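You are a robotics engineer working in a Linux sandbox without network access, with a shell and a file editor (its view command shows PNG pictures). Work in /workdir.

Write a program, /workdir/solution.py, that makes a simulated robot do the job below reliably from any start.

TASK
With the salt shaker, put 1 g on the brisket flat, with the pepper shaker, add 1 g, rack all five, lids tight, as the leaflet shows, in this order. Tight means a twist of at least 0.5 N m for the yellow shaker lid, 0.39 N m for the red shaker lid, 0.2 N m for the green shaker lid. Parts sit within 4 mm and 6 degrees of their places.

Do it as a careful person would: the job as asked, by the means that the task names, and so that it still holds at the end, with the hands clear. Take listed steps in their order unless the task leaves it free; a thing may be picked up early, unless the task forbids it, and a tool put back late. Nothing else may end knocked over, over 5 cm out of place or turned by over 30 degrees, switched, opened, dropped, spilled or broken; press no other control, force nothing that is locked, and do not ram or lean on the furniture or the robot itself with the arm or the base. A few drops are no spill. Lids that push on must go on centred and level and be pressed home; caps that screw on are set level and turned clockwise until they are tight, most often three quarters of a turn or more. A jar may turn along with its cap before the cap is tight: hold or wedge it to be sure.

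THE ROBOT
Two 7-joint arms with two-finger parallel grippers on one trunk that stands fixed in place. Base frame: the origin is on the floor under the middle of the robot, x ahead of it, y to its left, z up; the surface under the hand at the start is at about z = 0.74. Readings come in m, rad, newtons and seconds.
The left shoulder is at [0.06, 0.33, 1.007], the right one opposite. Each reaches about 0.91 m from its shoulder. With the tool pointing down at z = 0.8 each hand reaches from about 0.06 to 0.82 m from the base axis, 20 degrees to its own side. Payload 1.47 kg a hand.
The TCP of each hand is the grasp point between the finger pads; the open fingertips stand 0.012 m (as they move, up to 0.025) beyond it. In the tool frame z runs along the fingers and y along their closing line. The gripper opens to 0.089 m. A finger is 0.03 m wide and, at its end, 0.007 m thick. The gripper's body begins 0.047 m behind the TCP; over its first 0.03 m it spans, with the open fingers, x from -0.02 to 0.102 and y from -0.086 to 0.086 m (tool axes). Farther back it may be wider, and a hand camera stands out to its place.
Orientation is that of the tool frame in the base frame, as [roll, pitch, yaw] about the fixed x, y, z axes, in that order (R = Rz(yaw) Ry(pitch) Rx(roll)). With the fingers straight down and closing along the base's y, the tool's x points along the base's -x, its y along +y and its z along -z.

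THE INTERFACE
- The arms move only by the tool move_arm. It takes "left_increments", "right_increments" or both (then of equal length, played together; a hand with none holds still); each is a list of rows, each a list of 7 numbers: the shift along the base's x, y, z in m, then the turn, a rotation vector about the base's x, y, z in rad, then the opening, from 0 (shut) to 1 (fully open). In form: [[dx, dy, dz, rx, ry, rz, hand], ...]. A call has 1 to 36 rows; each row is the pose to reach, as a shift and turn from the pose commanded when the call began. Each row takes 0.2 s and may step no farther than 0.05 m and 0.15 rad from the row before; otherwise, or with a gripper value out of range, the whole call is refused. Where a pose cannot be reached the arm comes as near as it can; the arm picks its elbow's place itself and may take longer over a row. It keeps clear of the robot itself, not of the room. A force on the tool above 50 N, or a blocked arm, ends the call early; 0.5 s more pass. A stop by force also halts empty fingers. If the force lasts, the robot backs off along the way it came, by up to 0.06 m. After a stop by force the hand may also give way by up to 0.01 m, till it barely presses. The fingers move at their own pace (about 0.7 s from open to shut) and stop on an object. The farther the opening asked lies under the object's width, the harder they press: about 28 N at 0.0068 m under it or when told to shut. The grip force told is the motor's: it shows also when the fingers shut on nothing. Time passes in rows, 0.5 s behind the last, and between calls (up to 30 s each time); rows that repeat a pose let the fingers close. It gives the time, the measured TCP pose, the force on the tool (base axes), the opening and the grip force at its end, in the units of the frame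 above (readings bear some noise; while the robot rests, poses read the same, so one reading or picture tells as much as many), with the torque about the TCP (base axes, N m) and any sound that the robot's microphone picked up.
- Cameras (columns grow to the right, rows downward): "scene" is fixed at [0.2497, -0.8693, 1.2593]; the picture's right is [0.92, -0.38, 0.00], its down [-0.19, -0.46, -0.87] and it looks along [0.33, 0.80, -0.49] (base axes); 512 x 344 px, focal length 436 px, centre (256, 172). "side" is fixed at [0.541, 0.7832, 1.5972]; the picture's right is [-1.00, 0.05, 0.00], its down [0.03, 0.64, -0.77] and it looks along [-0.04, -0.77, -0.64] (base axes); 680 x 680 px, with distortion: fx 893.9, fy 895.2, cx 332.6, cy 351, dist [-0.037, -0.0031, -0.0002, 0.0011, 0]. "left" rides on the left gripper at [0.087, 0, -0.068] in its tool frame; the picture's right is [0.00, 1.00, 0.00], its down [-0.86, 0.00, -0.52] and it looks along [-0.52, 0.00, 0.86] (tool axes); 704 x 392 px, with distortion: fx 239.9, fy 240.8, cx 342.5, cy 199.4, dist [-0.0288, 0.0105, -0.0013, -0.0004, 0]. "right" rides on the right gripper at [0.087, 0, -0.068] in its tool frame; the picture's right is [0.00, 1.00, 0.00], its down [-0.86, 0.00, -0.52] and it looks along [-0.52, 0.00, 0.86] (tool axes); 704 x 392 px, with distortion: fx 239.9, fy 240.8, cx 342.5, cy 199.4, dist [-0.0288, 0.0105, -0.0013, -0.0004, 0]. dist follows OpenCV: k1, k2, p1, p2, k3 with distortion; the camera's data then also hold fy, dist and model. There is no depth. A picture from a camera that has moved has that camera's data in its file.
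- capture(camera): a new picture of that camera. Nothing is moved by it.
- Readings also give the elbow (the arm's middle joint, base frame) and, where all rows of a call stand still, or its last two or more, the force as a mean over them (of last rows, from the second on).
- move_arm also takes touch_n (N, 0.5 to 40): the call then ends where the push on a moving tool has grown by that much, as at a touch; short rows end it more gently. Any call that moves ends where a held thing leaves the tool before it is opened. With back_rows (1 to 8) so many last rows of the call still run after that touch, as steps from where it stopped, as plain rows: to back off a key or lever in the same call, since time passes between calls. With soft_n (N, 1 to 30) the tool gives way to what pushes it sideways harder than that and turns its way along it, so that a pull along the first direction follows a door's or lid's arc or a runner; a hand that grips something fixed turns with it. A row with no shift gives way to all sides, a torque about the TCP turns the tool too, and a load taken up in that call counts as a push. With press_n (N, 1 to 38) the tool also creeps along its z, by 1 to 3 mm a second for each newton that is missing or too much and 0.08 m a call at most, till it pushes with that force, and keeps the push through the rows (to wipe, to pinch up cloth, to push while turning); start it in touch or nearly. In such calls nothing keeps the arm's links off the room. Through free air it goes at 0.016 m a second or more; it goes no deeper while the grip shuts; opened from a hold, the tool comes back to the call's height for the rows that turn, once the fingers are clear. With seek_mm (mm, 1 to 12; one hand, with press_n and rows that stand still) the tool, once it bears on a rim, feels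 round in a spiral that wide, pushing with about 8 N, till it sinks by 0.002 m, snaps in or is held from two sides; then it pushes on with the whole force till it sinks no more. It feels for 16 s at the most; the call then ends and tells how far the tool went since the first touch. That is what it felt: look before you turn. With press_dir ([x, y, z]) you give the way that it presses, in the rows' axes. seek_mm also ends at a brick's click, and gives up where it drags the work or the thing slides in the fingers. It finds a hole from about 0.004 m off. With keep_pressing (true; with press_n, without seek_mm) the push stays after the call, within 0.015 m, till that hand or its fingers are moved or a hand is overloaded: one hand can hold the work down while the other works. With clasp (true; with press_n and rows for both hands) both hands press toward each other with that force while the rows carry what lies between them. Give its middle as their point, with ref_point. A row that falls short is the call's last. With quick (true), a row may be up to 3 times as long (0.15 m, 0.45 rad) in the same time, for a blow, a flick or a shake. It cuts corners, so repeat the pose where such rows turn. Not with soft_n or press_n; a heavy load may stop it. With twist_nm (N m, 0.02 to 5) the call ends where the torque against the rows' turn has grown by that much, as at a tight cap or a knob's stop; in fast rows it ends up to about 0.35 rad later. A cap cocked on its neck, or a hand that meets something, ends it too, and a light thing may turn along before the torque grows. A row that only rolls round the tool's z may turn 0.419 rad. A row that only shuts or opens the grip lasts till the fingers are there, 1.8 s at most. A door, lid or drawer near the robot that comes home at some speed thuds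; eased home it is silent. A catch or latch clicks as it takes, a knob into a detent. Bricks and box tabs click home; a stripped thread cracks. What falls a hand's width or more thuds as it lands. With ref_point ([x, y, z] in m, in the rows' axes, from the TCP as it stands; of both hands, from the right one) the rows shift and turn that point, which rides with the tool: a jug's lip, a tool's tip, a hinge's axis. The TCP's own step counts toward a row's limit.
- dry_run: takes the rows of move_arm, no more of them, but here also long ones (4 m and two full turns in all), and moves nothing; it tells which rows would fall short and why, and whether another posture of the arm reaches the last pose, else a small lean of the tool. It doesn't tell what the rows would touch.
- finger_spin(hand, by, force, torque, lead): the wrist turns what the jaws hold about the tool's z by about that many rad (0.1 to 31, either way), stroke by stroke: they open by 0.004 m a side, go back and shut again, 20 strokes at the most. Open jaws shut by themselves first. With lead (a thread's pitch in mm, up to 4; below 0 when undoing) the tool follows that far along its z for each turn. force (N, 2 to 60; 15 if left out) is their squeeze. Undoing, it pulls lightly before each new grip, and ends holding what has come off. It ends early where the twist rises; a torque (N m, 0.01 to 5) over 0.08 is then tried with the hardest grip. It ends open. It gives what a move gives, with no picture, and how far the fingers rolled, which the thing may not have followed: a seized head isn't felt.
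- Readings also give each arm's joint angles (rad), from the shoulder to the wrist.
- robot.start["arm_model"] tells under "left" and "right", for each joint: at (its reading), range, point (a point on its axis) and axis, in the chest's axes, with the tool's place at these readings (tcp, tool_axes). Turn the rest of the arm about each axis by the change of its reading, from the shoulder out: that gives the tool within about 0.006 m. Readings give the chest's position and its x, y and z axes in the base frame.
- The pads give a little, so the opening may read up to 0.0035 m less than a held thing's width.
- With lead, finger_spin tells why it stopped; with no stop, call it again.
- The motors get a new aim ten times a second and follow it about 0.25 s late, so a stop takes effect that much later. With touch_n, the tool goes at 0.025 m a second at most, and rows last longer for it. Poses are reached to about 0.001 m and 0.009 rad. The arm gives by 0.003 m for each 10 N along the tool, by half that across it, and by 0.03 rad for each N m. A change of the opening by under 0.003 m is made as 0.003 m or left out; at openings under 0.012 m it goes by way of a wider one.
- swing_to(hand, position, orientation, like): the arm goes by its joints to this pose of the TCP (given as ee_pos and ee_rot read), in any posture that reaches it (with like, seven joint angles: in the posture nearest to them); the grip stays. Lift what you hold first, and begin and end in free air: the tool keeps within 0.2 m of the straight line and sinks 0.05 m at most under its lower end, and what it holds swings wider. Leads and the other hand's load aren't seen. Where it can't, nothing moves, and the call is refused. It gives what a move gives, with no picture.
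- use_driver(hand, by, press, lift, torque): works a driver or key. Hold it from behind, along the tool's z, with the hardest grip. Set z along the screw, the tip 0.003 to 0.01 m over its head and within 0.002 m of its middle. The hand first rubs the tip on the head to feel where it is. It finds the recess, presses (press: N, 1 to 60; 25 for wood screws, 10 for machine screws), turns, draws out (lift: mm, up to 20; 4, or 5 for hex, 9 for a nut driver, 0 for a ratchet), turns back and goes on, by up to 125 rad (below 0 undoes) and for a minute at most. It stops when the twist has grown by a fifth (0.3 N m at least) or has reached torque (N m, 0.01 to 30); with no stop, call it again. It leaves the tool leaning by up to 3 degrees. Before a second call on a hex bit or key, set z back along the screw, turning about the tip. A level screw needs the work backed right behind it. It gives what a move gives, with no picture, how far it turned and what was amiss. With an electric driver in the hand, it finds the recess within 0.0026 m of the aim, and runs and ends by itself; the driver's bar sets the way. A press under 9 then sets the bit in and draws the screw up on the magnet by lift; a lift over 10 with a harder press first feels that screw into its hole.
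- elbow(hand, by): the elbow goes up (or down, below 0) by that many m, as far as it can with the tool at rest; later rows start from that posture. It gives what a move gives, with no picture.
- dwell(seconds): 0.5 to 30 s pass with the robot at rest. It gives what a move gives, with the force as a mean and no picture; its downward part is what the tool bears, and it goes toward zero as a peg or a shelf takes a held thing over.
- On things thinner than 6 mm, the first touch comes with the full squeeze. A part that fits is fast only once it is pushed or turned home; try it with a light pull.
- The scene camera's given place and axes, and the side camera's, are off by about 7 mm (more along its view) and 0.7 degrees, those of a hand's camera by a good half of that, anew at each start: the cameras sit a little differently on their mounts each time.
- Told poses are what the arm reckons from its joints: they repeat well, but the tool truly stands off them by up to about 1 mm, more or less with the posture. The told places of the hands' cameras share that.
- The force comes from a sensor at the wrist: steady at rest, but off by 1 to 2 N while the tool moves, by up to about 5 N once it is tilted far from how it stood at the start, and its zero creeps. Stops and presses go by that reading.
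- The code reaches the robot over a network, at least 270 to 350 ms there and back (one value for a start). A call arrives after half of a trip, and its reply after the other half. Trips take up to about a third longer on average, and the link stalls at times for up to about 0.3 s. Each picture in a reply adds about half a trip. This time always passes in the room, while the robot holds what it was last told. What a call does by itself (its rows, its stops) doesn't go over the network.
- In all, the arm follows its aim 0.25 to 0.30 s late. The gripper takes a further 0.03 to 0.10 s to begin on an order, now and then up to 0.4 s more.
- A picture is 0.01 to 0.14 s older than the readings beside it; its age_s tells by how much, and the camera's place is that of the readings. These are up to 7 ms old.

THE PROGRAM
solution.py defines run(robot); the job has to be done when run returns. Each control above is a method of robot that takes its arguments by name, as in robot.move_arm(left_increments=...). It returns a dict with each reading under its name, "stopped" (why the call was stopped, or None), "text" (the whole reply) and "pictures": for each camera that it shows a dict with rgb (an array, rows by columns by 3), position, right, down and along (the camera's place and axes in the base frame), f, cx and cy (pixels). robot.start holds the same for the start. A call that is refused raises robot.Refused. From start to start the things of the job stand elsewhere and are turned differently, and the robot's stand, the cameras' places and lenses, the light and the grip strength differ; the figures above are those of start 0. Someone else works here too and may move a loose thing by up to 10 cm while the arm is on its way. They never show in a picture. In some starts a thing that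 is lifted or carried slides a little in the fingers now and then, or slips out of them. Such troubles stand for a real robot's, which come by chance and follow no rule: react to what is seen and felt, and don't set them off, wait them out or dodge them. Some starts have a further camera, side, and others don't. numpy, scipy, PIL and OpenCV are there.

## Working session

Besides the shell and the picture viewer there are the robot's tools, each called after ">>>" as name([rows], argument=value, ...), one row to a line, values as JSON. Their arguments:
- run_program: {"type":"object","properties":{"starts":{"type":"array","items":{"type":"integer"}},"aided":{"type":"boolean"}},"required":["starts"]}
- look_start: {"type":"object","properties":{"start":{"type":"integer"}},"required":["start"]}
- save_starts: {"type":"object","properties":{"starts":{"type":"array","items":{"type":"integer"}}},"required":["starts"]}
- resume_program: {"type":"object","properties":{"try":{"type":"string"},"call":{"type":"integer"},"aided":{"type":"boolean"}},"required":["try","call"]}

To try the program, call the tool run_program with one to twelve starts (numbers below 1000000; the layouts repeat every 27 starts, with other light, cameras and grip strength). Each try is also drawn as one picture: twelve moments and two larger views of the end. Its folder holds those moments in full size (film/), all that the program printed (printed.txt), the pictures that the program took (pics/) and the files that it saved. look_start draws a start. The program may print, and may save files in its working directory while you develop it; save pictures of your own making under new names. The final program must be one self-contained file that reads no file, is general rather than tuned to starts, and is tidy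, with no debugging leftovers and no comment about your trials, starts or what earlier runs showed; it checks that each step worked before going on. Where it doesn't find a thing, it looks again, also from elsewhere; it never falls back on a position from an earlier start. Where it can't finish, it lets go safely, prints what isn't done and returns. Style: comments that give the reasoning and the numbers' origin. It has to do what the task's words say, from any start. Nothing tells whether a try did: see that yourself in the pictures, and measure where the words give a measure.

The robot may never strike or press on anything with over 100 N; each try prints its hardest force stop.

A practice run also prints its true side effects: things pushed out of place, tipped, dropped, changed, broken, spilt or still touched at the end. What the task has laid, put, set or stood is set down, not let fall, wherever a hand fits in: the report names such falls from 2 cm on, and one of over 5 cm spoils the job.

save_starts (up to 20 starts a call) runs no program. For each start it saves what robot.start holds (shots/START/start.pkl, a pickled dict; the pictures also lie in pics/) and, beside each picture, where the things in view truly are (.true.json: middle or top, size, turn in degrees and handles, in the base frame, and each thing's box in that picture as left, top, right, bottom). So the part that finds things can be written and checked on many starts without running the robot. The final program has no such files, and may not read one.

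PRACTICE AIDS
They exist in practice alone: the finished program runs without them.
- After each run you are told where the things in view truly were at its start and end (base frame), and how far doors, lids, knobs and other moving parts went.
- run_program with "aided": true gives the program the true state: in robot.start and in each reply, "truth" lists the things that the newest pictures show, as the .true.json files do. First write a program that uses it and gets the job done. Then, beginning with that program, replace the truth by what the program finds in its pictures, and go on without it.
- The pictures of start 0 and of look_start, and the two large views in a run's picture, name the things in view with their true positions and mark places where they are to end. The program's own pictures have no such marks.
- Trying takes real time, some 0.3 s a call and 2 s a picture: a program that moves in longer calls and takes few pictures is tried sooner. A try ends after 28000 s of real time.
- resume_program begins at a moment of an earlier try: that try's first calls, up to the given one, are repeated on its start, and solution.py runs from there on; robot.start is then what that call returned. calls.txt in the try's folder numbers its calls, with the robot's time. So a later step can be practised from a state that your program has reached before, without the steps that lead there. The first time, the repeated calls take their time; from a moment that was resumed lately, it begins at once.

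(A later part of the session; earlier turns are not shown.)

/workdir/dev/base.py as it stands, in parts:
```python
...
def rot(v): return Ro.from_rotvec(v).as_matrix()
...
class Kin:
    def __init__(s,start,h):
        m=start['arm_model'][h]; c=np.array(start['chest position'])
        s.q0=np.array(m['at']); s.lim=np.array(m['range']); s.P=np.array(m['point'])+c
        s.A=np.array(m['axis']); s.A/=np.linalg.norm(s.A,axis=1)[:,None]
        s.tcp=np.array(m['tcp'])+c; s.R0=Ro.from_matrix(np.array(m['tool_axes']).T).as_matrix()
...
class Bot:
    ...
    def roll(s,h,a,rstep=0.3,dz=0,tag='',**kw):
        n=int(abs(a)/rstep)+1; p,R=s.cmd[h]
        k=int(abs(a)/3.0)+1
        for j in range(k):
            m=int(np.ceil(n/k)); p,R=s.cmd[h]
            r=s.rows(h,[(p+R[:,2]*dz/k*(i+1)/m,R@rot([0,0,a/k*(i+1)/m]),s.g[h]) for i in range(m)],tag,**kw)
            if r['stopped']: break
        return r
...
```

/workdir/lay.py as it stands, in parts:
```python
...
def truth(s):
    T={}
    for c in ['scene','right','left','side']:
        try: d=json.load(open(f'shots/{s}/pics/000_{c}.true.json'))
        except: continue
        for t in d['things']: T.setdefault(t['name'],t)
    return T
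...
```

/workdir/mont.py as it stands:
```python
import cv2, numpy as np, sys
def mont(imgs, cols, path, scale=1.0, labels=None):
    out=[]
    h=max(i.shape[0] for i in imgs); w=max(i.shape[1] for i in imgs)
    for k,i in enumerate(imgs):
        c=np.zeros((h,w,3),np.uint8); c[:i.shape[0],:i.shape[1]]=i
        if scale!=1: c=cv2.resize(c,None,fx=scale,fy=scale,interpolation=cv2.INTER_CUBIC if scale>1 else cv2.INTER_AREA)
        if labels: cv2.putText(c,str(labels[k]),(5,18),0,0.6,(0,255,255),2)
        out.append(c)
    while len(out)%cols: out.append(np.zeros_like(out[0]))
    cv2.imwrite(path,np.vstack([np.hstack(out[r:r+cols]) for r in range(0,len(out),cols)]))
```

>>> run_program(starts=[0,2,5,14])

```text
start 0: the program ran to its end; ended at 40 s after 22 calls; force stops 0; side effects: none; picture: runs/010_start0/film.png
truly, at the start (base frame, m): salt shaker middle [0.45, -0.261, 0.787], turned 135.0 degrees; brisket flat middle [0.555, -0.491, 0.761]; pepper shaker middle [0.537, -0.258, 0.787], turned 74.0 degrees; spice caddy middle [0.682, -0.221, 0.757], turned -99.0 degrees; garlic shaker middle [0.472, -0.127, 0.79], turned -164.0 degrees; paprika shaker middle [0.669, -0.034, 0.79], turned 176.0 degrees; thyme shaker middle [0.631, 0.137, 0.79], turned 157.0 degrees; white shaker lid middle [0.462, -0.021, 0.748], turned -75.0 degrees; black shaker lid middle [0.554, 0.075, 0.748], turned -86.0 degrees; yellow shaker lid middle [0.772, 0.112, 0.748], turned -88.0 degrees; red shaker lid middle [0.698, 0.059, 0.748], turned -106.0 degrees; green shaker lid middle [0.743, -0.019, 0.748], turned -89.0 degrees; zucchini slice middle [0.598, 0.63, 0.76], turned 7.0 degrees; skewer pan middle [0.613, 0.48, 0.752], turned -90.0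 degrees; white prep board middle [0.635, 0.705, 0.744], turned -90.0 degrees; onion slice middle [0.745, 0.63, 0.761], turned 41.0 degrees
truly, at the end (base frame, m): salt shaker middle [0.45, -0.261, 0.787], turned 135.0 degrees; brisket flat middle [0.555, -0.491, 0.761]; pepper shaker middle [0.537, -0.258, 0.787], turned 74.0 degrees; spice caddy middle [0.682, -0.221, 0.757], turned -99.0 degrees; garlic shaker middle [0.472, -0.127, 0.79], turned -164.0 degrees; paprika shaker middle [0.669, -0.034, 0.79], turned 176.0 degrees; thyme shaker middle [0.631, 0.137, 0.79], turned 157.0 degrees; white shaker lid middle [0.462, -0.021, 0.748], turned -75.0 degrees; black shaker lid middle [0.554, 0.075, 0.748], turned -86.0 degrees; yellow shaker lid middle [0.772, 0.112, 0.748], turned -88.0 degrees; red shaker lid middle [0.698, 0.059, 0.748], turned -106.0 degrees; green shaker lid middle [0.743, -0.019, 0.748], turned -89.0 degrees; leaflet middle [0.896, -0.25, 0.873], turned -90.0 degrees; skewer pan middle [0.613, 0.48, 0.752], turned -90.0 degrees; zucchini slice middle [0.598, 0.63, 0.76], turned 7.0 degrees; skewer crown middle [0.615, 0.28, 0.757], turned -90.0 degrees
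swing r t 3.8 p [0.4496, -0.4202, 1.05] F [-0.1, 0.4, 0.1] M [-0.05, 0.0, -0.02] w 0.0888 0.0 q [-0.09, -0.54, -0.15, 2.41, 0.0, 0.93, -0.23]  
swing l t 7.7 p [0.5, 0.3299, 1.0206] F [0.8, -0.1, 0.7] M [0.01, 0.16, 0.0] w 0.0888 0.0 q [-0.0, -0.48, 0.0, 2.56, -0.0, 0.52, -0.0]  
swing l t 10.6 p [0.6592, 0.2504, 1.0] F [0.8, 0.0, 0.8] M [0.01, 0.16, -0.02] w 0.0888 0.0 q [0.09, 0.1, 0.04, 2.04, 0.05, 0.46, -0.08]  
swing l t 12.6 p [0.5487, 0.0502, 1.0001] F [0.4, 0.0, 1.1] M [0.02, 0.13, -0.04] w 0.0888 0.0 q [0.29, -0.03, 0.23, 2.2, 0.01, 0.43, -0.01]  
swing l t 16.7 p [0.6199, 0.1195, 0.9803] F [0.3, 0.0, 0.3] M [0.01, 0.05, -0.01] w 0.0888 0.1 q [0.39, 0.36, -0.04, 1.55, 0.02, 1.14, -1.57]  
swing l t 21.7 p [0.6199, 0.1501, 0.9804] F [0.2, 0.1, 0.1] M [-0.01, 0.02, -0.01] w 0.0888 0.1 q [0.31, 0.33, 0.0, 1.6, 0.0, 1.13, 1.53]  
swing l t 25.2 p [0.4191, 0.4502, 1.0504] F [0.6, -0.1, 0.5] M [0.0, 0.1, 0.0] w 0.0888 0.0 q [-0.38, -0.48, 0.04, 2.31, 0.04, 1.14, -0.09]  
swing r t 26.7 p [0.5601, -0.3796, 1.0202] F [-0.1, 0.2, 0.4] M [-0.04, 0.0, -0.02] w 0.0888 0.1 q [-0.09, -0.25, -0.02, 2.36, 0.11, 0.5, -0.19]  
swing r t 28.7 p [0.6401, -0.119, 1.0001] F [0.4, 0.2, 0.4] M [-0.03, 0.08, 0.01] w 0.0888 0.0 q [0.34, 0.14, 0.0, 1.99, -0.01, 0.47, 0.0]  
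swing r t 30.8 p [0.4793, -0.05, 1.0003] F [-0.1, 0.0, 0.3] M [-0.01, 0.01, -0.01] w 0.0888 0.2 q [0.57, -0.22, 0.01, 2.4, 0.04, 0.42, -0.05]  
swing r t 34.2 p [0.5806, -0.1502, 0.9802] F [0.0, -0.1, 0.2] M [0.0, 0.02, -0.01] w 0.0888 0.1 q [0.38, 0.2, -0.05, 1.78, 0.01, 1.08, 1.55]  
swing r t 39.2 p [0.5803, -0.1502, 0.9798] F [0.1, 0.1, 0.2] M [-0.01, 0.02, -0.02] w 0.0888 0.1 q [0.3, 0.2, 0.04, 1.78, -0.0, 1.08, -1.58]

start 2: the program ran to its end; ended at 42 s after 22 calls; force stops 0; side effects: none; picture: runs/010_start2/film.png
truly, at the start (base frame, m): salt shaker middle [0.496, -0.147, 0.787], turned 70.0 degrees; brisket flat middle [0.543, -0.41, 0.761]; pepper shaker middle [0.438, -0.011, 0.787], turned -125.0 degrees; spice caddy middle [0.699, -0.162, 0.757], turned -87.0 degrees; garlic shaker middle [0.541, -0.063, 0.79], turned -93.0 degrees; paprika shaker middle [0.859, 0.158, 0.79], turned 127.0 degrees; thyme shaker middle [0.407, 0.09, 0.79], turned 131.0 degrees; white shaker lid middle [0.548, 0.017, 0.748], turned -80.0 degrees; black shaker lid middle [0.576, 0.119, 0.748], turned -92.0 degrees; yellow shaker lid middle [0.768, 0.097, 0.748], turned -93.0 degrees; red shaker lid middle [0.698, 0.106, 0.748], turned -93.0 degrees; green shaker lid middle [0.681, 0.011, 0.748], turned -90.0 degrees; small sheet pan middle [0.55, -0.409, 0.749], turned -89.0 degrees; skewer crown middle [0.615, 0.33, 0.757], turned -90.0 degrees; steel skewer middle [0.715, 0.256, 0.818], turned -90.0 degrees; steel skewer middle [0.715, 0.318, 0.818], turned -90.0 degrees
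truly, at the end (base frame, m): salt shaker middle [0.496, -0.147, 0.787], turned 70.0 degrees; brisket flat middle [0.543, -0.41, 0.761]; pepper shaker middle [0.438, -0.011, 0.787], turned -125.0 degrees; spice caddy middle [0.699, -0.162, 0.757], turned -87.0 degrees; garlic shaker middle [0.541, -0.063, 0.79], turned -93.0 degrees; paprika shaker middle [0.859, 0.158, 0.79], turned 127.0 degrees; thyme shaker middle [0.407, 0.09, 0.79], turned 131.0 degrees; white shaker lid middle [0.548, 0.017, 0.748], turned -80.0 degrees; black shaker lid middle [0.576, 0.119, 0.748], turned -92.0 degrees; yellow shaker lid middle [0.768, 0.097, 0.748], turned -93.0 degrees; red shaker lid middle [0.698, 0.106, 0.748], turned -93.0 degrees; green shaker lid middle [0.681, 0.011, 0.748], turned -90.0 degrees; leaflet middle [0.896, -0.2, 0.873], turned -90.0 degrees; small sheet pan middle [0.55, -0.409, 0.749], turned -89.0 degrees; skewer crown middle [0.615, 0.33, 0.757], turned -90.0 degrees; skewer pan middle [0.613, 0.53, 0.752], turned -90.0 degrees
swing r t 3.4 p [0.45, -0.42, 1.0499] F [0.0, -0.1, 0.1] M [0.02, 0.0, -0.01] w 0.0889 0.1 q [-0.1, -0.54, -0.14, 2.4, 0.0, 0.93, -0.23]  
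swing l t 7.4 p [0.4994, 0.3301, 1.0199] F [-0.5, 0.4, 0.1] M [-0.06, -0.04, -0.05] w 0.0889 0.1 q [-0.01, -0.48, 0.0, 2.56, 0.01, 0.52, -0.01]  
swing l t 10.4 p [0.6594, 0.2511, 1.0] F [-0.1, 0.3, 0.3] M [-0.04, 0.03, -0.06] w 0.0889 0.0 q [0.08, 0.1, 0.05, 2.04, 0.04, 0.46, -0.08]  
swing l t 12.4 p [0.5491, 0.0504, 1.0001] F [-0.5, 0.1, 0.3] M [0.01, 0.01, -0.03] w 0.0889 0.1 q [0.27, -0.03, 0.24, 2.2, 0.02, 0.42, -0.01]  
swing l t 16.6 p [0.6194, 0.1197, 0.9807] F [-0.1, -0.1, 0.1] M [0.02, 0.0, 0.0] w 0.0889 0.0 q [0.39, 0.36, -0.03, 1.56, 0.01, 1.14, -1.56]  
swing l t 21.7 p [0.6198, 0.1497, 0.9797] F [-0.2, 0.2, 0.2] M [-0.03, -0.02, 0.0] w 0.0889 0.1 q [0.32, 0.32, -0.01, 1.61, 0.0, 1.12, 1.53]  
swing l t 25.1 p [0.4194, 0.4499, 1.0504] F [0.0, -0.2, 0.0] M [0.04, 0.0, -0.01] w 0.0889 0.0 q [-0.39, -0.48, 0.05, 2.31, 0.04, 1.14, -0.1]  
swing r t 26.7 p [0.5607, -0.3799, 1.0203] F [0.6, -0.3, 0.4] M [0.05, 0.06, 0.03] w 0.0889 0.1 q [-0.08, -0.25, -0.04, 2.36, 0.1, 0.5, -0.19]  
swing r t 28.9 p [0.6399, -0.1193, 0.9998] F [0.3, -0.7, -0.4] M [0.11, -0.02, 0.04] w 0.0889 0.1 q [0.33, 0.14, 0.01, 1.99, -0.0, 0.47, 0.0]  
swing r t 31.9 p [0.4812, -0.0494, 1.001] F [0.2, -0.2, -0.3] M [0.04, 0.0, -0.01] w 0.0889 0.1 q [0.57, -0.22, 0.01, 2.4, 0.04, 0.42, -0.05]  
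swing r t 36.1 p [0.5801, -0.1498, 0.9802] F [-0.1, -0.3, 0.1] M [0.03, -0.01, 0.0] w 0.0889 0.1 q [0.3, 0.19, 0.04, 1.79, -0.01, 1.07, 1.56]  
swing r t 41.3 p [0.5801, -0.1502, 0.9807] F [0.0, -0.1, -0.4] M [0.01, 0.0, 0.0] w 0.0889 0.1 q [0.34, 0.2, -0.0, 1.78, 0.0, 1.08, -1.59]

start 5: the program ran to its end; ended at 42 s after 22 calls; force stops 0; side effects: none; picture: runs/010_start5/film.png
truly, at the start (base frame, m): salt shaker middle [0.586, -0.112, 0.787], turned -36.0 degrees; brisket flat middle [0.661, -0.391, 0.761]; pepper shaker middle [0.49, -0.039, 0.787], turned -128.0 degrees; spice caddy middle [0.728, -0.114, 0.757], turned -98.0 degrees; garlic shaker middle [0.495, 0.121, 0.79], turned -98.0 degrees; paprika shaker middle [0.486, -0.125, 0.79], turned -33.0 degrees; thyme shaker middle [0.686, 0.28, 0.79], turned -20.0 degrees; white shaker lid middle [0.58, 0.075, 0.748], turned -90.0 degrees; black shaker lid middle [0.63, 0.16, 0.748], turned -90.0 degrees; yellow shaker lid middle [0.738, 0.057, 0.748], turned -108.0 degrees; red shaker lid middle [0.716, 0.156, 0.748], turned -91.0 degrees; green shaker lid middle [0.82, 0.122, 0.748], turned -86.0 degrees; skewer crown middle [0.665, 0.38, 0.757], turned -90.0 degrees; steel skewer middle [0.765, 0.306, 0.818], turned -90.0 degrees
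truly, at the end (base frame, m): salt shaker middle [0.586, -0.112, 0.787], turned -36.0 degrees; brisket flat middle [0.661, -0.391, 0.761]; pepper shaker middle [0.49, -0.039, 0.787], turned -128.0 degrees; spice caddy middle [0.728, -0.114, 0.757], turned -98.0 degrees; garlic shaker middle [0.495, 0.121, 0.79], turned -98.0 degrees; paprika shaker middle [0.486, -0.125, 0.79], turned -33.0 degrees; thyme shaker middle [0.686, 0.28, 0.79], turned -20.0 degrees; white shaker lid middle [0.58, 0.075, 0.748], turned -90.0 degrees; black shaker lid middle [0.63, 0.16, 0.748], turned -90.0 degrees; yellow shaker lid middle [0.738, 0.057, 0.748], turned -108.0 degrees; red shaker lid middle [0.716, 0.156, 0.748], turned -91.0 degrees; green shaker lid middle [0.82, 0.122, 0.748], turned -86.0 degrees; small sheet pan middle [0.669, -0.389, 0.749], turned -91.0 degrees; skewer crown middle [0.665, 0.38, 0.757], turned -90.0 degrees; leaflet middle [0.946, -0.15, 0.873], turned -90.0 degrees; skewer pan middle [0.663, 0.58, 0.752], turned -90.0 degrees
swing r t 3.5 p [0.4497, -0.4197, 1.0495] F [0.1, -0.1, 0.1] M [0.01, 0.02, 0.0] w 0.0888 0.0 q [-0.08, -0.54, -0.16, 2.41, -0.0, 0.93, -0.22]  
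swing l t 7.6 p [0.4995, 0.3302, 1.0201] F [-0.2, 0.1, 0.1] M [-0.02, -0.01, -0.01] w 0.0888 0.1 q [-0.01, -0.48, 0.01, 2.56, 0.02, 0.52, -0.02]  
swing l t 10.7 p [0.66, 0.2511, 1.0009] F [-0.1, 0.2, 0.0] M [-0.03, 0.0, -0.02] w 0.0888 0.1 q [0.08, 0.1, 0.05, 2.04, 0.05, 0.46, -0.08]  
swing l t 13.8 p [0.5503, 0.0506, 1.0004] F [0.1, 0.0, 0.1] M [0.0, 0.01, -0.01] w 0.0888 0.3 q [0.28, -0.03, 0.24, 2.19, 0.01, 0.43, -0.01]  
swing l t 17.9 p [0.62, 0.1198, 0.9794] F [0.0, 0.0, 0.2] M [0.0, 0.02, -0.01] w 0.0888 0.1 q [0.39, 0.36, -0.04, 1.56, 0.01, 1.13, -1.57]  
swing l t 23.1 p [0.6202, 0.1504, 0.98] F [0.2, 0.0, 0.1] M [-0.02, 0.03, -0.01] w 0.0888 0.1 q [0.3, 0.33, 0.02, 1.61, -0.0, 1.12, 1.54]  
swing l t 26.6 p [0.4193, 0.4501, 1.0503] F [0.1, 0.1, 0.2] M [-0.03, 0.02, 0.0] w 0.0888 0.0 q [-0.39, -0.48, 0.05, 2.31, 0.04, 1.14, -0.09]  
swing r t 28.1 p [0.5603, -0.38, 1.0202] F [-0.1, -0.1, 0.1] M [0.01, -0.01, 0.01] w 0.0888 0.1 q [-0.09, -0.25, -0.02, 2.36, 0.11, 0.5, -0.2]  
swing r t 30.3 p [0.6399, -0.1183, 1.0002] F [0.0, -0.1, 0.2] M [0.02, 0.01, 0.02] w 0.0888 0.1 q [0.32, 0.14, 0.03, 1.99, -0.02, 0.48, 0.01]  
swing r t 32.5 p [0.4799, -0.05, 0.9999] F [0.0, -0.2, 0.1] M [0.02, 0.01, 0.01] w 0.0888 0.0 q [0.57, -0.22, 0.01, 2.4, 0.03, 0.42, -0.05]  
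swing r t 36.0 p [0.5797, -0.1502, 0.98] F [0.0, -0.2, 0.0] M [0.03, 0.01, 0.0] w 0.0888 0.0 q [0.31, 0.19, 0.03, 1.79, -0.0, 1.07, 1.55]  
swing r t 41.2 p [0.5804, -0.1503, 0.9801] F [-0.2, -0.1, -0.3] M [0.01, -0.03, 0.0] w 0.0888 0.0 q [0.32, 0.2, 0.01, 1.78, 0.0, 1.08, -1.58]

start 14: the program ran to its end; ended at 42 s after 22 calls; force stops 0; side effects: none; picture: runs/010_start14/film.png
truly, at the start (base frame, m): salt shaker middle [0.421, -0.143, 0.787], turned -10.0 degrees; brisket flat middle [0.559, -0.391, 0.761]; pepper shaker middle [0.397, 0.08, 0.787], turned -67.0 degrees; spice caddy middle [0.605, -0.118, 0.757], turned 121.0 degrees; garlic shaker middle [0.47, 0.219, 0.79], turned -156.0 degrees; paprika shaker middle [0.644, 0.069, 0.79], turned -101.0 degrees; thyme shaker middle [0.812, 0.164, 0.79], turned 158.0 degrees; white shaker lid middle [0.536, 0.065, 0.748], turned -96.0 degrees; black shaker lid middle [0.574, 0.169, 0.748], turned -102.0 degrees; yellow shaker lid middle [0.74, 0.189, 0.748], turned -95.0 degrees; red shaker lid middle [0.649, 0.175, 0.748], turned -96.0 degrees; green shaker lid middle [0.757, 0.091, 0.748], turned -93.0 degrees; skewer crown middle [0.615, 0.38, 0.757], turned -90.0 degrees; steel skewer middle [0.715, 0.306, 0.818], turned -90.0 degrees; steel skewer middle [0.715, 0.368, 0.818], turned -90.0 degrees; small sheet pan middle [0.566, -0.389, 0.749], turned -85.0 degrees
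truly, at the end (base frame, m): salt shaker middle [0.421, -0.143, 0.787], turned -10.0 degrees; brisket flat middle [0.559, -0.391, 0.761]; pepper shaker middle [0.397, 0.08, 0.787], turned -67.0 degrees; spice caddy middle [0.605, -0.118, 0.757], turned 121.0 degrees; garlic shaker middle [0.47, 0.219, 0.79], turned -156.0 degrees; paprika shaker middle [0.644, 0.069, 0.79], turned -101.0 degrees; thyme shaker middle [0.812, 0.164, 0.79], turned 158.0 degrees; white shaker lid middle [0.536, 0.065, 0.748], turned -96.0 degrees; black shaker lid middle [0.574, 0.169, 0.748], turned -102.0 degrees; yellow shaker lid middle [0.74, 0.189, 0.748], turned -95.0 degrees; red shaker lid middle [0.649, 0.175, 0.748], turned -96.0 degrees; green shaker lid middle [0.757, 0.091, 0.748], turned -93.0 degrees; small sheet pan middle [0.566, -0.389, 0.749], turned -85.0 degrees; leaflet middle [0.896, -0.15, 0.873], turned -90.0 degrees; skewer crown middle [0.615, 0.38, 0.757], turned -90.0 degrees; skewer pan middle [0.613, 0.58, 0.752], turned -90.0 degrees
swing r t 3.4 p [0.4501, -0.4197, 1.0493] F [-0.2, 0.6, 0.1] M [-0.12, -0.01, -0.03] w 0.0888 0.0 q [-0.09, -0.54, -0.15, 2.41, 0.01, 0.92, -0.23]  
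swing l t 7.3 p [0.4998, 0.3297, 1.0203] F [0.1, 0.1, -0.3] M [-0.02, -0.01, 0.0] w 0.0888 0.1 q [0.01, -0.48, -0.01, 2.56, -0.0, 0.53, 0.0]  
swing l t 10.3 p [0.6594, 0.2508, 1.0002] F [0.3, 0.6, -0.3] M [-0.07, 0.01, -0.06] w 0.0888 0.1 q [0.1, 0.1, 0.03, 2.04, 0.05, 0.46, -0.08]  
swing l t 12.4 p [0.5494, 0.0504, 1.0009] F [0.1, 0.6, -0.1] M [-0.09, 0.01, -0.05] w 0.0888 0.1 q [0.3, -0.03, 0.22, 2.2, 0.02, 0.43, -0.02]  
swing l t 16.6 p [0.6202, 0.1203, 0.9807] F [0.0, 0.4, 0.1] M [-0.05, 0.01, -0.01] w 0.0888 0.0 q [0.38, 0.36, -0.02, 1.55, 0.01, 1.14, -1.57]  
swing l t 21.7 p [0.6199, 0.1506, 0.98] F [0.2, 0.0, -0.1] M [-0.02, 0.03, -0.02] w 0.0888 0.1 q [0.27, 0.32, 0.04, 1.61, -0.01, 1.12, 1.53]  
swing l t 25.1 p [0.4195, 0.4501, 1.0494] F [0.1, 0.2, -0.1] M [-0.02, 0.01, -0.01] w 0.0888 0.0 q [-0.38, -0.48, 0.04, 2.31, 0.04, 1.14, -0.09]  
swing r t 26.6 p [0.5602, -0.3799, 1.0202] F [-0.4, 1.1, 0.4] M [-0.18, 0.01, -0.09] w 0.0888 0.1 q [-0.08, -0.25, -0.03, 2.37, 0.11, 0.49, -0.19]  
swing r t 29.5 p [0.6398, -0.1217, 1.0002] F [-0.2, 1.1, 0.3] M [-0.19, 0.03, -0.11] w 0.0888 0.1 q [0.32, 0.14, 0.03, 2.0, -0.0, 0.47, -0.0]  
swing r t 32.3 p [0.4806, -0.0497, 1.0002] F [-0.1, 1.1, 0.3] M [-0.2, 0.04, -0.12] w 0.0888 0.1 q [0.58, -0.22, 0.0, 2.4, 0.02, 0.43, -0.04]  
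swing r t 36.6 p [0.5797, -0.1498, 0.9799] F [0.1, 0.4, 0.1] M [-0.08, 0.01, -0.01] w 0.0888 0.1 q [0.31, 0.19, 0.02, 1.79, 0.0, 1.07, 1.56]  
swing r t 41.7 p [0.5798, -0.1494, 0.98] F [0.0, 0.4, -0.1] M [-0.08, 0.0, 0.0] w 0.0888 0.1 q [0.27, 0.2, 0.07, 1.78, -0.01, 1.08, -1.58]
```

```bash
cd /workdir; ls -la --time-style=full-iso runs/01*/printed.txt; cut -c1-200 runs/010*/printed.txt
```

```text
-rw-r--r-- 1 agent agent 1707 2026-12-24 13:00:44.732652234 +0000 runs/010_start0/printed.txt
-rw-r--r-- 1 agent agent 1735 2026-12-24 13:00:43.924455396 +0000 runs/010_start14/printed.txt
-rw-r--r-- 1 agent agent 1718 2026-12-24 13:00:42.190098781 +0000 runs/010_start2/printed.txt
-rw-r--r-- 1 agent agent 1716 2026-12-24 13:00:44.749774700 +0000 runs/010_start5/printed.txt
swing r t 3.8 p [0.4496, -0.4202, 1.05] F [-0.1, 0.4, 0.1] M [-0.05, 0.0, -0.02] w 0.0888 0.0 q [-0.09, -0.54, -0.15, 2.41, 0.0, 0.93, -0.23]  
swing l t 7.7 p [0.5, 0.3299, 1.0206] F [0.8, -0.1, 0.7] M [0.01, 0.16, 0.0] w 0.0888 0.0 q [-0.0, -0.48, 0.0, 2.56, -0.0, 0.52, -0.0]  
swing l t 10.6 p [0.6592, 0.2504, 1.0] F [0.8, 0.0, 0.8] M [0.01, 0.16, -0.02] w 0.0888 0.0 q [0.09, 0.1, 0.04, 2.04, 0.05, 0.46, -0.08]  
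swing l t 12.6 p [0.5487, 0.0502, 1.0001] F [0.4, 0.0, 1.1] M [0.02, 0.13, -0.04] w 0.0888 0.0 q [0.29, -0.03, 0.23, 2.2, 0.01, 0.43, -0.01]  
swing l t 16.7 p [0.6199, 0.1195, 0.9803] F [0.3, 0.0, 0.3] M [0.01, 0.05, -0.01] w 0.0888 0.1 q [0.39, 0.36, -0.04, 1.55, 0.02, 1.14, -1.57]  
swing l t 21.7 p [0.6199, 0.1501, 0.9804] F [0.2, 0.1, 0.1] M [-0.01, 0.02, -0.01] w 0.0888 0.1 q [0.31, 0.33, 0.0, 1.6, 0.0, 1.13, 1.53]  
swing l t 25.2 p [0.4191, 0.4502, 1.0504] F [0.6, -0.1, 0.5] M [0.0, 0.1, 0.0] w 0.0888 0.0 q [-0.38, -0.48, 0.04, 2.31, 0.04, 1.14, -0.09]  
swing r t 26.7 p [0.5601, -0.3796, 1.0202] F [-0.1, 0.2, 0.4] M [-0.04, 0.0, -0.02] w 0.0888 0.1 q [-0.09, -0.25, -0.02, 2.36, 0.11, 0.5, -0.19]  
swing r t 28.7 p [0.6401, -0.119, 1.0001] F [0.4, 0.2, 0.4] M [-0.03, 0.08, 0.01] w 0.0888 0.0 q [0.34, 0.14, 0.0, 1.99, -0.01, 0.47, 0.0]  
swing r t 30.8 p [0.4793, -0.05, 1.0003] F [-0.1, 0.0, 0.3] M [-0.01, 0.01, -0.01] w 0.0888 0.2 q [0.57, -0.22, 0.01, 2.4, 0.04, 0.42, -0.05]  
swing r t 34.2 p [0.5806, -0.1502, 0.9802] F [0.0, -0.1, 0.2] M [0.0, 0.02, -0.01] w 0.0888 0.1 q [0.38, 0.2, -0.05, 1.78, 0.01, 1.08, 1.55]  
swing r t 39.2 p [0.5803, -0.1502, 0.9798] F [0.1, 0.1, 0.2] M [-0.01, 0.02, -0.02] w 0.0888 0.1 q [0.3, 0.2, 0.04, 1.78, -0.0, 1.08, -1.58]  
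swing r t 3.4 p [0.4501, -0.4197, 1.0493] F [-0.2, 0.6, 0.1] M [-0.12, -0.01, -0.03] w 0.0888 0.0 q [-0.09, -0.54, -0.15, 2.41, 0.01, 0.92, -0.23]  
swing l t 7.3 p [0.4998, 0.3297, 1.0203] F [0.1, 0.1, -0.3] M [-0.02, -0.01, 0.0] w 0.0888 0.1 q [0.01, -0.48, -0.01, 2.56, -0.0, 0.53, 0.0]  
swing l t 10.3 p [0.6594, 0.2508, 1.0002] F [0.3, 0.6, -0.3] M [-0.07, 0.01, -0.06] w 0.0888 0.1 q [0.1, 0.1, 0.03, 2.04, 0.05, 0.46, -0.08]  
swing l t 12.4 p [0.5494, 0.0504, 1.0009] F [0.1, 0.6, -0.1] M [-0.09, 0.01, -0.05] w 0.0888 0.1 q [0.3, -0.03, 0.22, 2.2, 0.02, 0.43, -0.02]  
swing l t 16.6 p [0.6202, 0.1203, 0.9807] F [0.0, 0.4, 0.1] M [-0.05, 0.01, -0.01] w 0.0888 0.0 q [0.38, 0.36, -0.02, 1.55, 0.01, 1.14, -1.57]  
swing l t 21.7 p [0.6199, 0.1506, 0.98] F [0.2, 0.0, -0.1] M [-0.02, 0.03, -0.02] w 0.0888 0.1 q [0.27, 0.32, 0.04, 1.61, -0.01, 1.12, 1.53]  
swing l t 25.1 p [0.4195, 0.4501, 1.0494] F [0.1, 0.2, -0.1] M [-0.02, 0.01, -0.01] w 0.0888 0.0 q [-0.38, -0.48, 0.04, 2.31, 0.04, 1.14, -0.09]  
swing r t 26.6 p [0.5602, -0.3799, 1.0202] F [-0.4, 1.1, 0.4] M [-0.18, 0.01, -0.09] w 0.0888 0.1 q [-0.08, -0.25, -0.03, 2.37, 0.11, 0.49, -0.19]  
swing r t 29.5 p [0.6398, -0.1217, 1.0002] F [-0.2, 1.1, 0.3] M [-0.19, 0.03, -0.11] w 0.0888 0.1 q [0.32, 0.14, 0.03, 2.0, -0.0, 0.47, -0.0]  
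swing r t 32.3 p [0.4806, -0.0497, 1.0002] F [-0.1, 1.1, 0.3] M [-0.2, 0.04, -0.12] w 0.0888 0.1 q [0.58, -0.22, 0.0, 2.4, 0.02, 0.43, -0.04]  
swing r t 36.6 p [0.5797, -0.1498, 0.9799] F [0.1, 0.4, 0.1] M [-0.08, 0.01, -0.01] w 0.0888 0.1 q [0.31, 0.19, 0.02, 1.79, 0.0, 1.07, 1.56]  
swing r t 41.7 p [0.5798, -0.1494, 0.98] F [0.0, 0.4, -0.1] M [-0.08, 0.0, 0.0] w 0.0888 0.1 q [0.27, 0.2, 0.07, 1.78, -0.01, 1.08, -1.58]  
swing r t 3.4 p [0.45, -0.42, 1.0499] F [0.0, -0.1, 0.1] M [0.02, 0.0, -0.01] w 0.0889 0.1 q [-0.1, -0.54, -0.14, 2.4, 0.0, 0.93, -0.23]  
swing l t 7.4 p [0.4994, 0.3301, 1.0199] F [-0.5, 0.4, 0.1] M [-0.06, -0.04, -0.05] w 0.0889 0.1 q [-0.01, -0.48, 0.0, 2.56, 0.01, 0.52, -0.01]  
swing l t 10.4 p [0.6594, 0.2511, 1.0] F [-0.1, 0.3, 0.3] M [-0.04, 0.03, -0.06] w 0.0889 0.0 q [0.08, 0.1, 0.05, 2.04, 0.04, 0.46, -0.08]  
swing l t 12.4 p [0.5491, 0.0504, 1.0001] F [-0.5, 0.1, 0.3] M [0.01, 0.01, -0.03] w 0.0889 0.1 q [0.27, -0.03, 0.24, 2.2, 0.02, 0.42, -0.01]  
swing l t 16.6 p [0.6194, 0.1197, 0.9807] F [-0.1, -0.1, 0.1] M [0.02, 0.0, 0.0] w 0.0889 0.0 q [0.39, 0.36, -0.03, 1.56, 0.01, 1.14, -1.56]  
swing l t 21.7 p [0.6198, 0.1497, 0.9797] F [-0.2, 0.2, 0.2] M [-0.03, -0.02, 0.0] w 0.0889 0.1 q [0.32, 0.32, -0.01, 1.61, 0.0, 1.12, 1.53]  
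swing l t 25.1 p [0.4194, 0.4499, 1.0504] F [0.0, -0.2, 0.0] M [0.04, 0.0, -0.01] w 0.0889 0.0 q [-0.39, -0.48, 0.05, 2.31, 0.04, 1.14, -0.1]  
swing r t 26.7 p [0.5607, -0.3799, 1.0203] F [0.6, -0.3, 0.4] M [0.05, 0.06, 0.03] w 0.0889 0.1 q [-0.08, -0.25, -0.04, 2.36, 0.1, 0.5, -0.19]  
swing r t 28.9 p [0.6399, -0.1193, 0.9998] F [0.3, -0.7, -0.4] M [0.11, -0.02, 0.04] w 0.0889 0.1 q [0.33, 0.14, 0.01, 1.99, -0.0, 0.47, 0.0]  
swing r t 31.9 p [0.4812, -0.0494, 1.001] F [0.2, -0.2, -0.3] M [0.04, 0.0, -0.01] w 0.0889 0.1 q [0.57, -0.22, 0.01, 2.4, 0.04, 0.42, -0.05]  
swing r t 36.1 p [0.5801, -0.1498, 0.9802] F [-0.1, -0.3, 0.1] M [0.03, -0.01, 0.0] w 0.0889 0.1 q [0.3, 0.19, 0.04, 1.79, -0.01, 1.07, 1.56]  
swing r t 41.3 p [0.5801, -0.1502, 0.9807] F [0.0, -0.1, -0.4] M [0.01, 0.0, 0.0] w 0.0889 0.1 q [0.34, 0.2, -0.0, 1.78, 0.0, 1.08, -1.59]  
swing r t 3.5 p [0.4497, -0.4197, 1.0495] F [0.1, -0.1, 0.1] M [0.01, 0.02, 0.0] w 0.0888 0.0 q [-0.08, -0.54, -0.16, 2.41, -0.0, 0.93, -0.22]  
swing l t 7.6 p [0.4995, 0.3302, 1.0201] F [-0.2, 0.1, 0.1] M [-0.02, -0.01, -0.01] w 0.0888 0.1 q [-0.01, -0.48, 0.01, 2.56, 0.02, 0.52, -0.02]  
swing l t 10.7 p [0.66, 0.2511, 1.0009] F [-0.1, 0.2, 0.0] M [-0.03, 0.0, -0.02] w 0.0888 0.1 q [0.08, 0.1, 0.05, 2.04, 0.05, 0.46, -0.08]  
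swing l t 13.8 p [0.5503, 0.0506, 1.0004] F [0.1, 0.0, 0.1] M [0.0, 0.01, -0.01] w 0.0888 0.3 q [0.28, -0.03, 0.24, 2.19, 0.01, 0.43, -0.01]  
swing l t 17.9 p [0.62, 0.1198, 0.9794] F [0.0, 0.0, 0.2] M [0.0, 0.02, -0.01] w 0.0888 0.1 q [0.39, 0.36, -0.04, 1.56, 0.01, 1.13, -1.57]  
swing l t 23.1 p [0.6202, 0.1504, 0.98] F [0.2, 0.0, 0.1] M [-0.02, 0.03, -0.01] w 0.0888 0.1 q [0.3, 0.33, 0.02, 1.61, -0.0, 1.12, 1.54]  
swing l t 26.6 p [0.4193, 0.4501, 1.0503] F [0.1, 0.1, 0.2] M [-0.03, 0.02, 0.0] w 0.0888 0.0 q [-0.39, -0.48, 0.05, 2.31, 0.04, 1.14, -0.09]  
swing r t 28.1 p [0.5603, -0.38, 1.0202] F [-0.1, -0.1, 0.1] M [0.01, -0.01, 0.01] w 0.0888 0.1 q [-0.09, -0.25, -0.02, 2.36, 0.11, 0.5, -0.2]  
swing r t 30.3 p [0.6399, -0.1183, 1.0002] F [0.0, -0.1, 0.2] M [0.02, 0.01, 0.02] w 0.0888 0.1 q [0.32, 0.14, 0.03, 1.99, -0.02, 0.48, 0.01]  
swing r t 32.5 p [0.4799, -0.05, 0.9999] F [0.0, -0.2, 0.1] M [0.02, 0.01, 0.01] w 0.0888 0.0 q [0.57, -0.22, 0.01, 2.4, 0.03, 0.42, -0.05]  
swing r t 36.0 p [0.5797, -0.1502, 0.98] F [0.0, -0.2, 0.0] M [0.03, 0.01, 0.0] w 0.0888 0.0 q [0.31, 0.19, 0.03, 1.79, -0.0, 1.07, 1.55]  
swing r t 41.2 p [0.5804, -0.1503, 0.9801] F [-0.2, -0.1, -0.3] M [0.01, -0.03, 0.0] w 0.0888 0.0 q [0.32, 0.2, 0.01, 1.78, 0.0, 1.08, -1.58]  
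```

```bash
cd /workdir; ls runs/010_start2/pics | grep png | tr '\n' ' '; python3 - <<'E'
from mont import *
import glob
fs=[f for f in sorted(glob.glob('runs/010_start2/pics/*.png')) if '000' not in f]
mont([cv2.imread(f) for f in fs[:4]+fs[5:9]],2,'v/a.png',labels=[f.split('/')[-1] for f in fs[:4]+fs[5:9]])
E
```

```text
000_left.png 000_right.png 000_scene.png 000_side.png 004_left.png 006_left.png 009_left.png 011_left.png 014_left.png 017_right.png 020_right.png 022_right.png 025_right.png 028_right.png 
```

View /workdir/v/a.png

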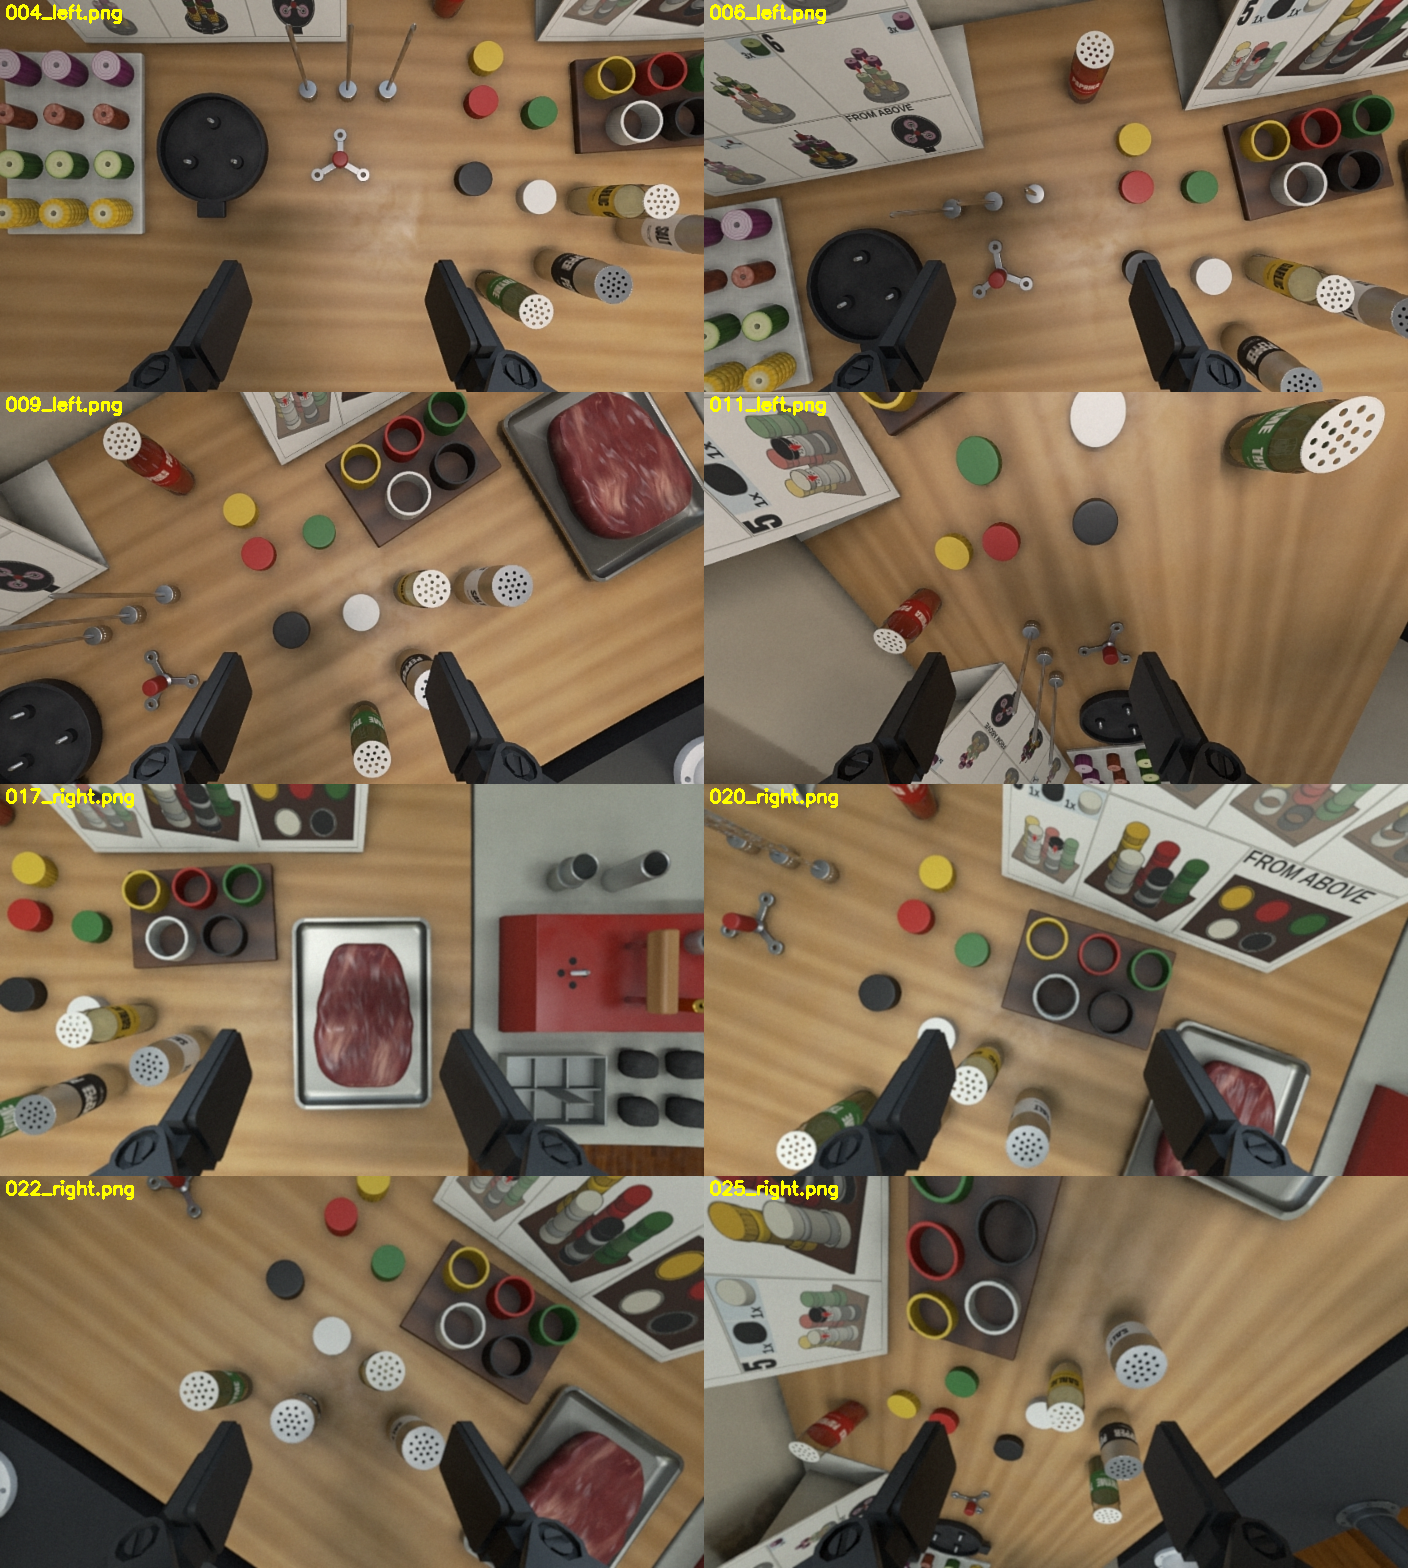

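```bash
cd /workdir/dev; cat > vis0.py <<'E'
import numpy as np, cv2, json, glob
from scipy.optimize import least_squares
from scipy.ndimage import map_coordinates, gaussian_filter1d
from base import *
class View:
    def __init__(s,pic):
        s.rgb=pic['rgb']; s.img=s.rgb.astype(np.float32)
        s.R0=Ro.from_matrix(np.c_[pic['right'],pic['down'],pic['along']]).as_matrix(); s.p0=np.array(pic['position'],float)
        s.f=np.array([pic['f'],pic.get('fy',pic['f'])]); s.c=np.array([pic['cx'],pic['cy']]); s.dist=np.array(pic.get('dist',np.zeros(5)),float)
        s.set(np.zeros(6))
    def set(s,x): s.R=s.R0@rot(x[3:]); s.p=s.p0+s.R0@x[:3]
    def proj(s,P):
        X=(P-s.p)@s.R; z=np.maximum(X[...,2],1e-3); x=X[...,0]/z; y=X[...,1]/z
        k1,k2,p1,p2,k3=s.dist; r2=np.minimum(x*x+y*y,4); k=1+r2*(k1+r2*(k2+r2*k3))
        return np.stack([x*k+2*p1*x*y+p2*(r2+2*x*x),y*k+p1*(r2+2*y*y)+2*p2*x*y],-1)*s.f+s.c
    def rays(s,uv):
        K=np.array([[s.f[0],0,s.c[0]],[0,s.f[1],s.c[1]],[0,0,1]])
        n=cv2.undistortPoints(np.asarray(uv,float).reshape(-1,1,2),K,s.dist).reshape(-1,2)
        return np.c_[n,np.ones(len(n))]@s.R.T
    def plane(s,uv,z):
        d=s.rays(uv); return s.p+d*((z-s.p[2])/d[:,2])[:,None]
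    def at(s,uv):
        return np.stack([map_coordinates(s.img[...,k],[uv[...,1],uv[...,0]],order=1,mode='nearest') for k in range(3)],-1)
    def ortho(s,z,x0,x1,y0,y1,res):
        X,Y=np.meshgrid(np.arange(x1,x0,-res),np.arange(y1,y0,-res),indexing='ij')
        uv=s.proj(np.stack([X,Y,np.full_like(X,z)],-1)).astype(np.float32)
        return cv2.remap(s.rgb,uv[...,0],uv[...,1],cv2.INTER_CUBIC)
def load(f):
    d=json.load(open(f[:-4]+'.json')); d['rgb']=cv2.imread(f)[...,::-1].copy(); v=View(d); v.name=f; return v
def circ(c,r,n=72):
    a=np.arange(n)*2*np.pi/n; return np.array(c)+r*np.c_[np.cos(a),np.sin(a),0*a]
def edges(v,c,r,w,n=72):
    a=v.proj(circ(c,r,n)); t=np.roll(a,-1,0)-np.roll(a,1,0); nr=np.c_[t[:,1],-t[:,0]]; nr/=np.linalg.norm(nr,axis=1)[:,None]
    s=np.arange(-w,w+.01,.25); I=v.at(a[:,None]+s[None,:,None]*nr[:,None])
    g=np.linalg.norm(gaussian_filter1d(I,2.5,axis=1,order=1,mode='nearest'),axis=2); k=g.argmax(1)
    ok=(k>0)&(k<len(s)-1)&(a>4).all(1)&(a<[700,388]).all(1)
    return (a+s[k][:,None]*nr)[ok]
E
cat > g1.py <<'E'
import sys; sys.path.insert(0,'..')
from vis0 import *; from mont import *
from lay import truth
import os; os.chdir('..')
ims=[]
for s,names in ((0,['020_right','025_right','028_right']),(14,['020_right','025_right','028_right'])):
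    T=truth(s); c=T['spice caddy']['centre']
    fs=[f for f in sorted(glob.glob(f'runs/010_start{s}/pics/*right.png'))]
    for f in (fs[2],fs[4],fs[5]):
        v=load(f); ims.append(v.ortho(0.774,c[0]-.125,c[0]+.125,c[1]-.13,c[1]+.13,0.0005)[...,::-1])
mont(ims,3,'v/a.png')
E
python3 g1.py
```

```text
(no output)
```

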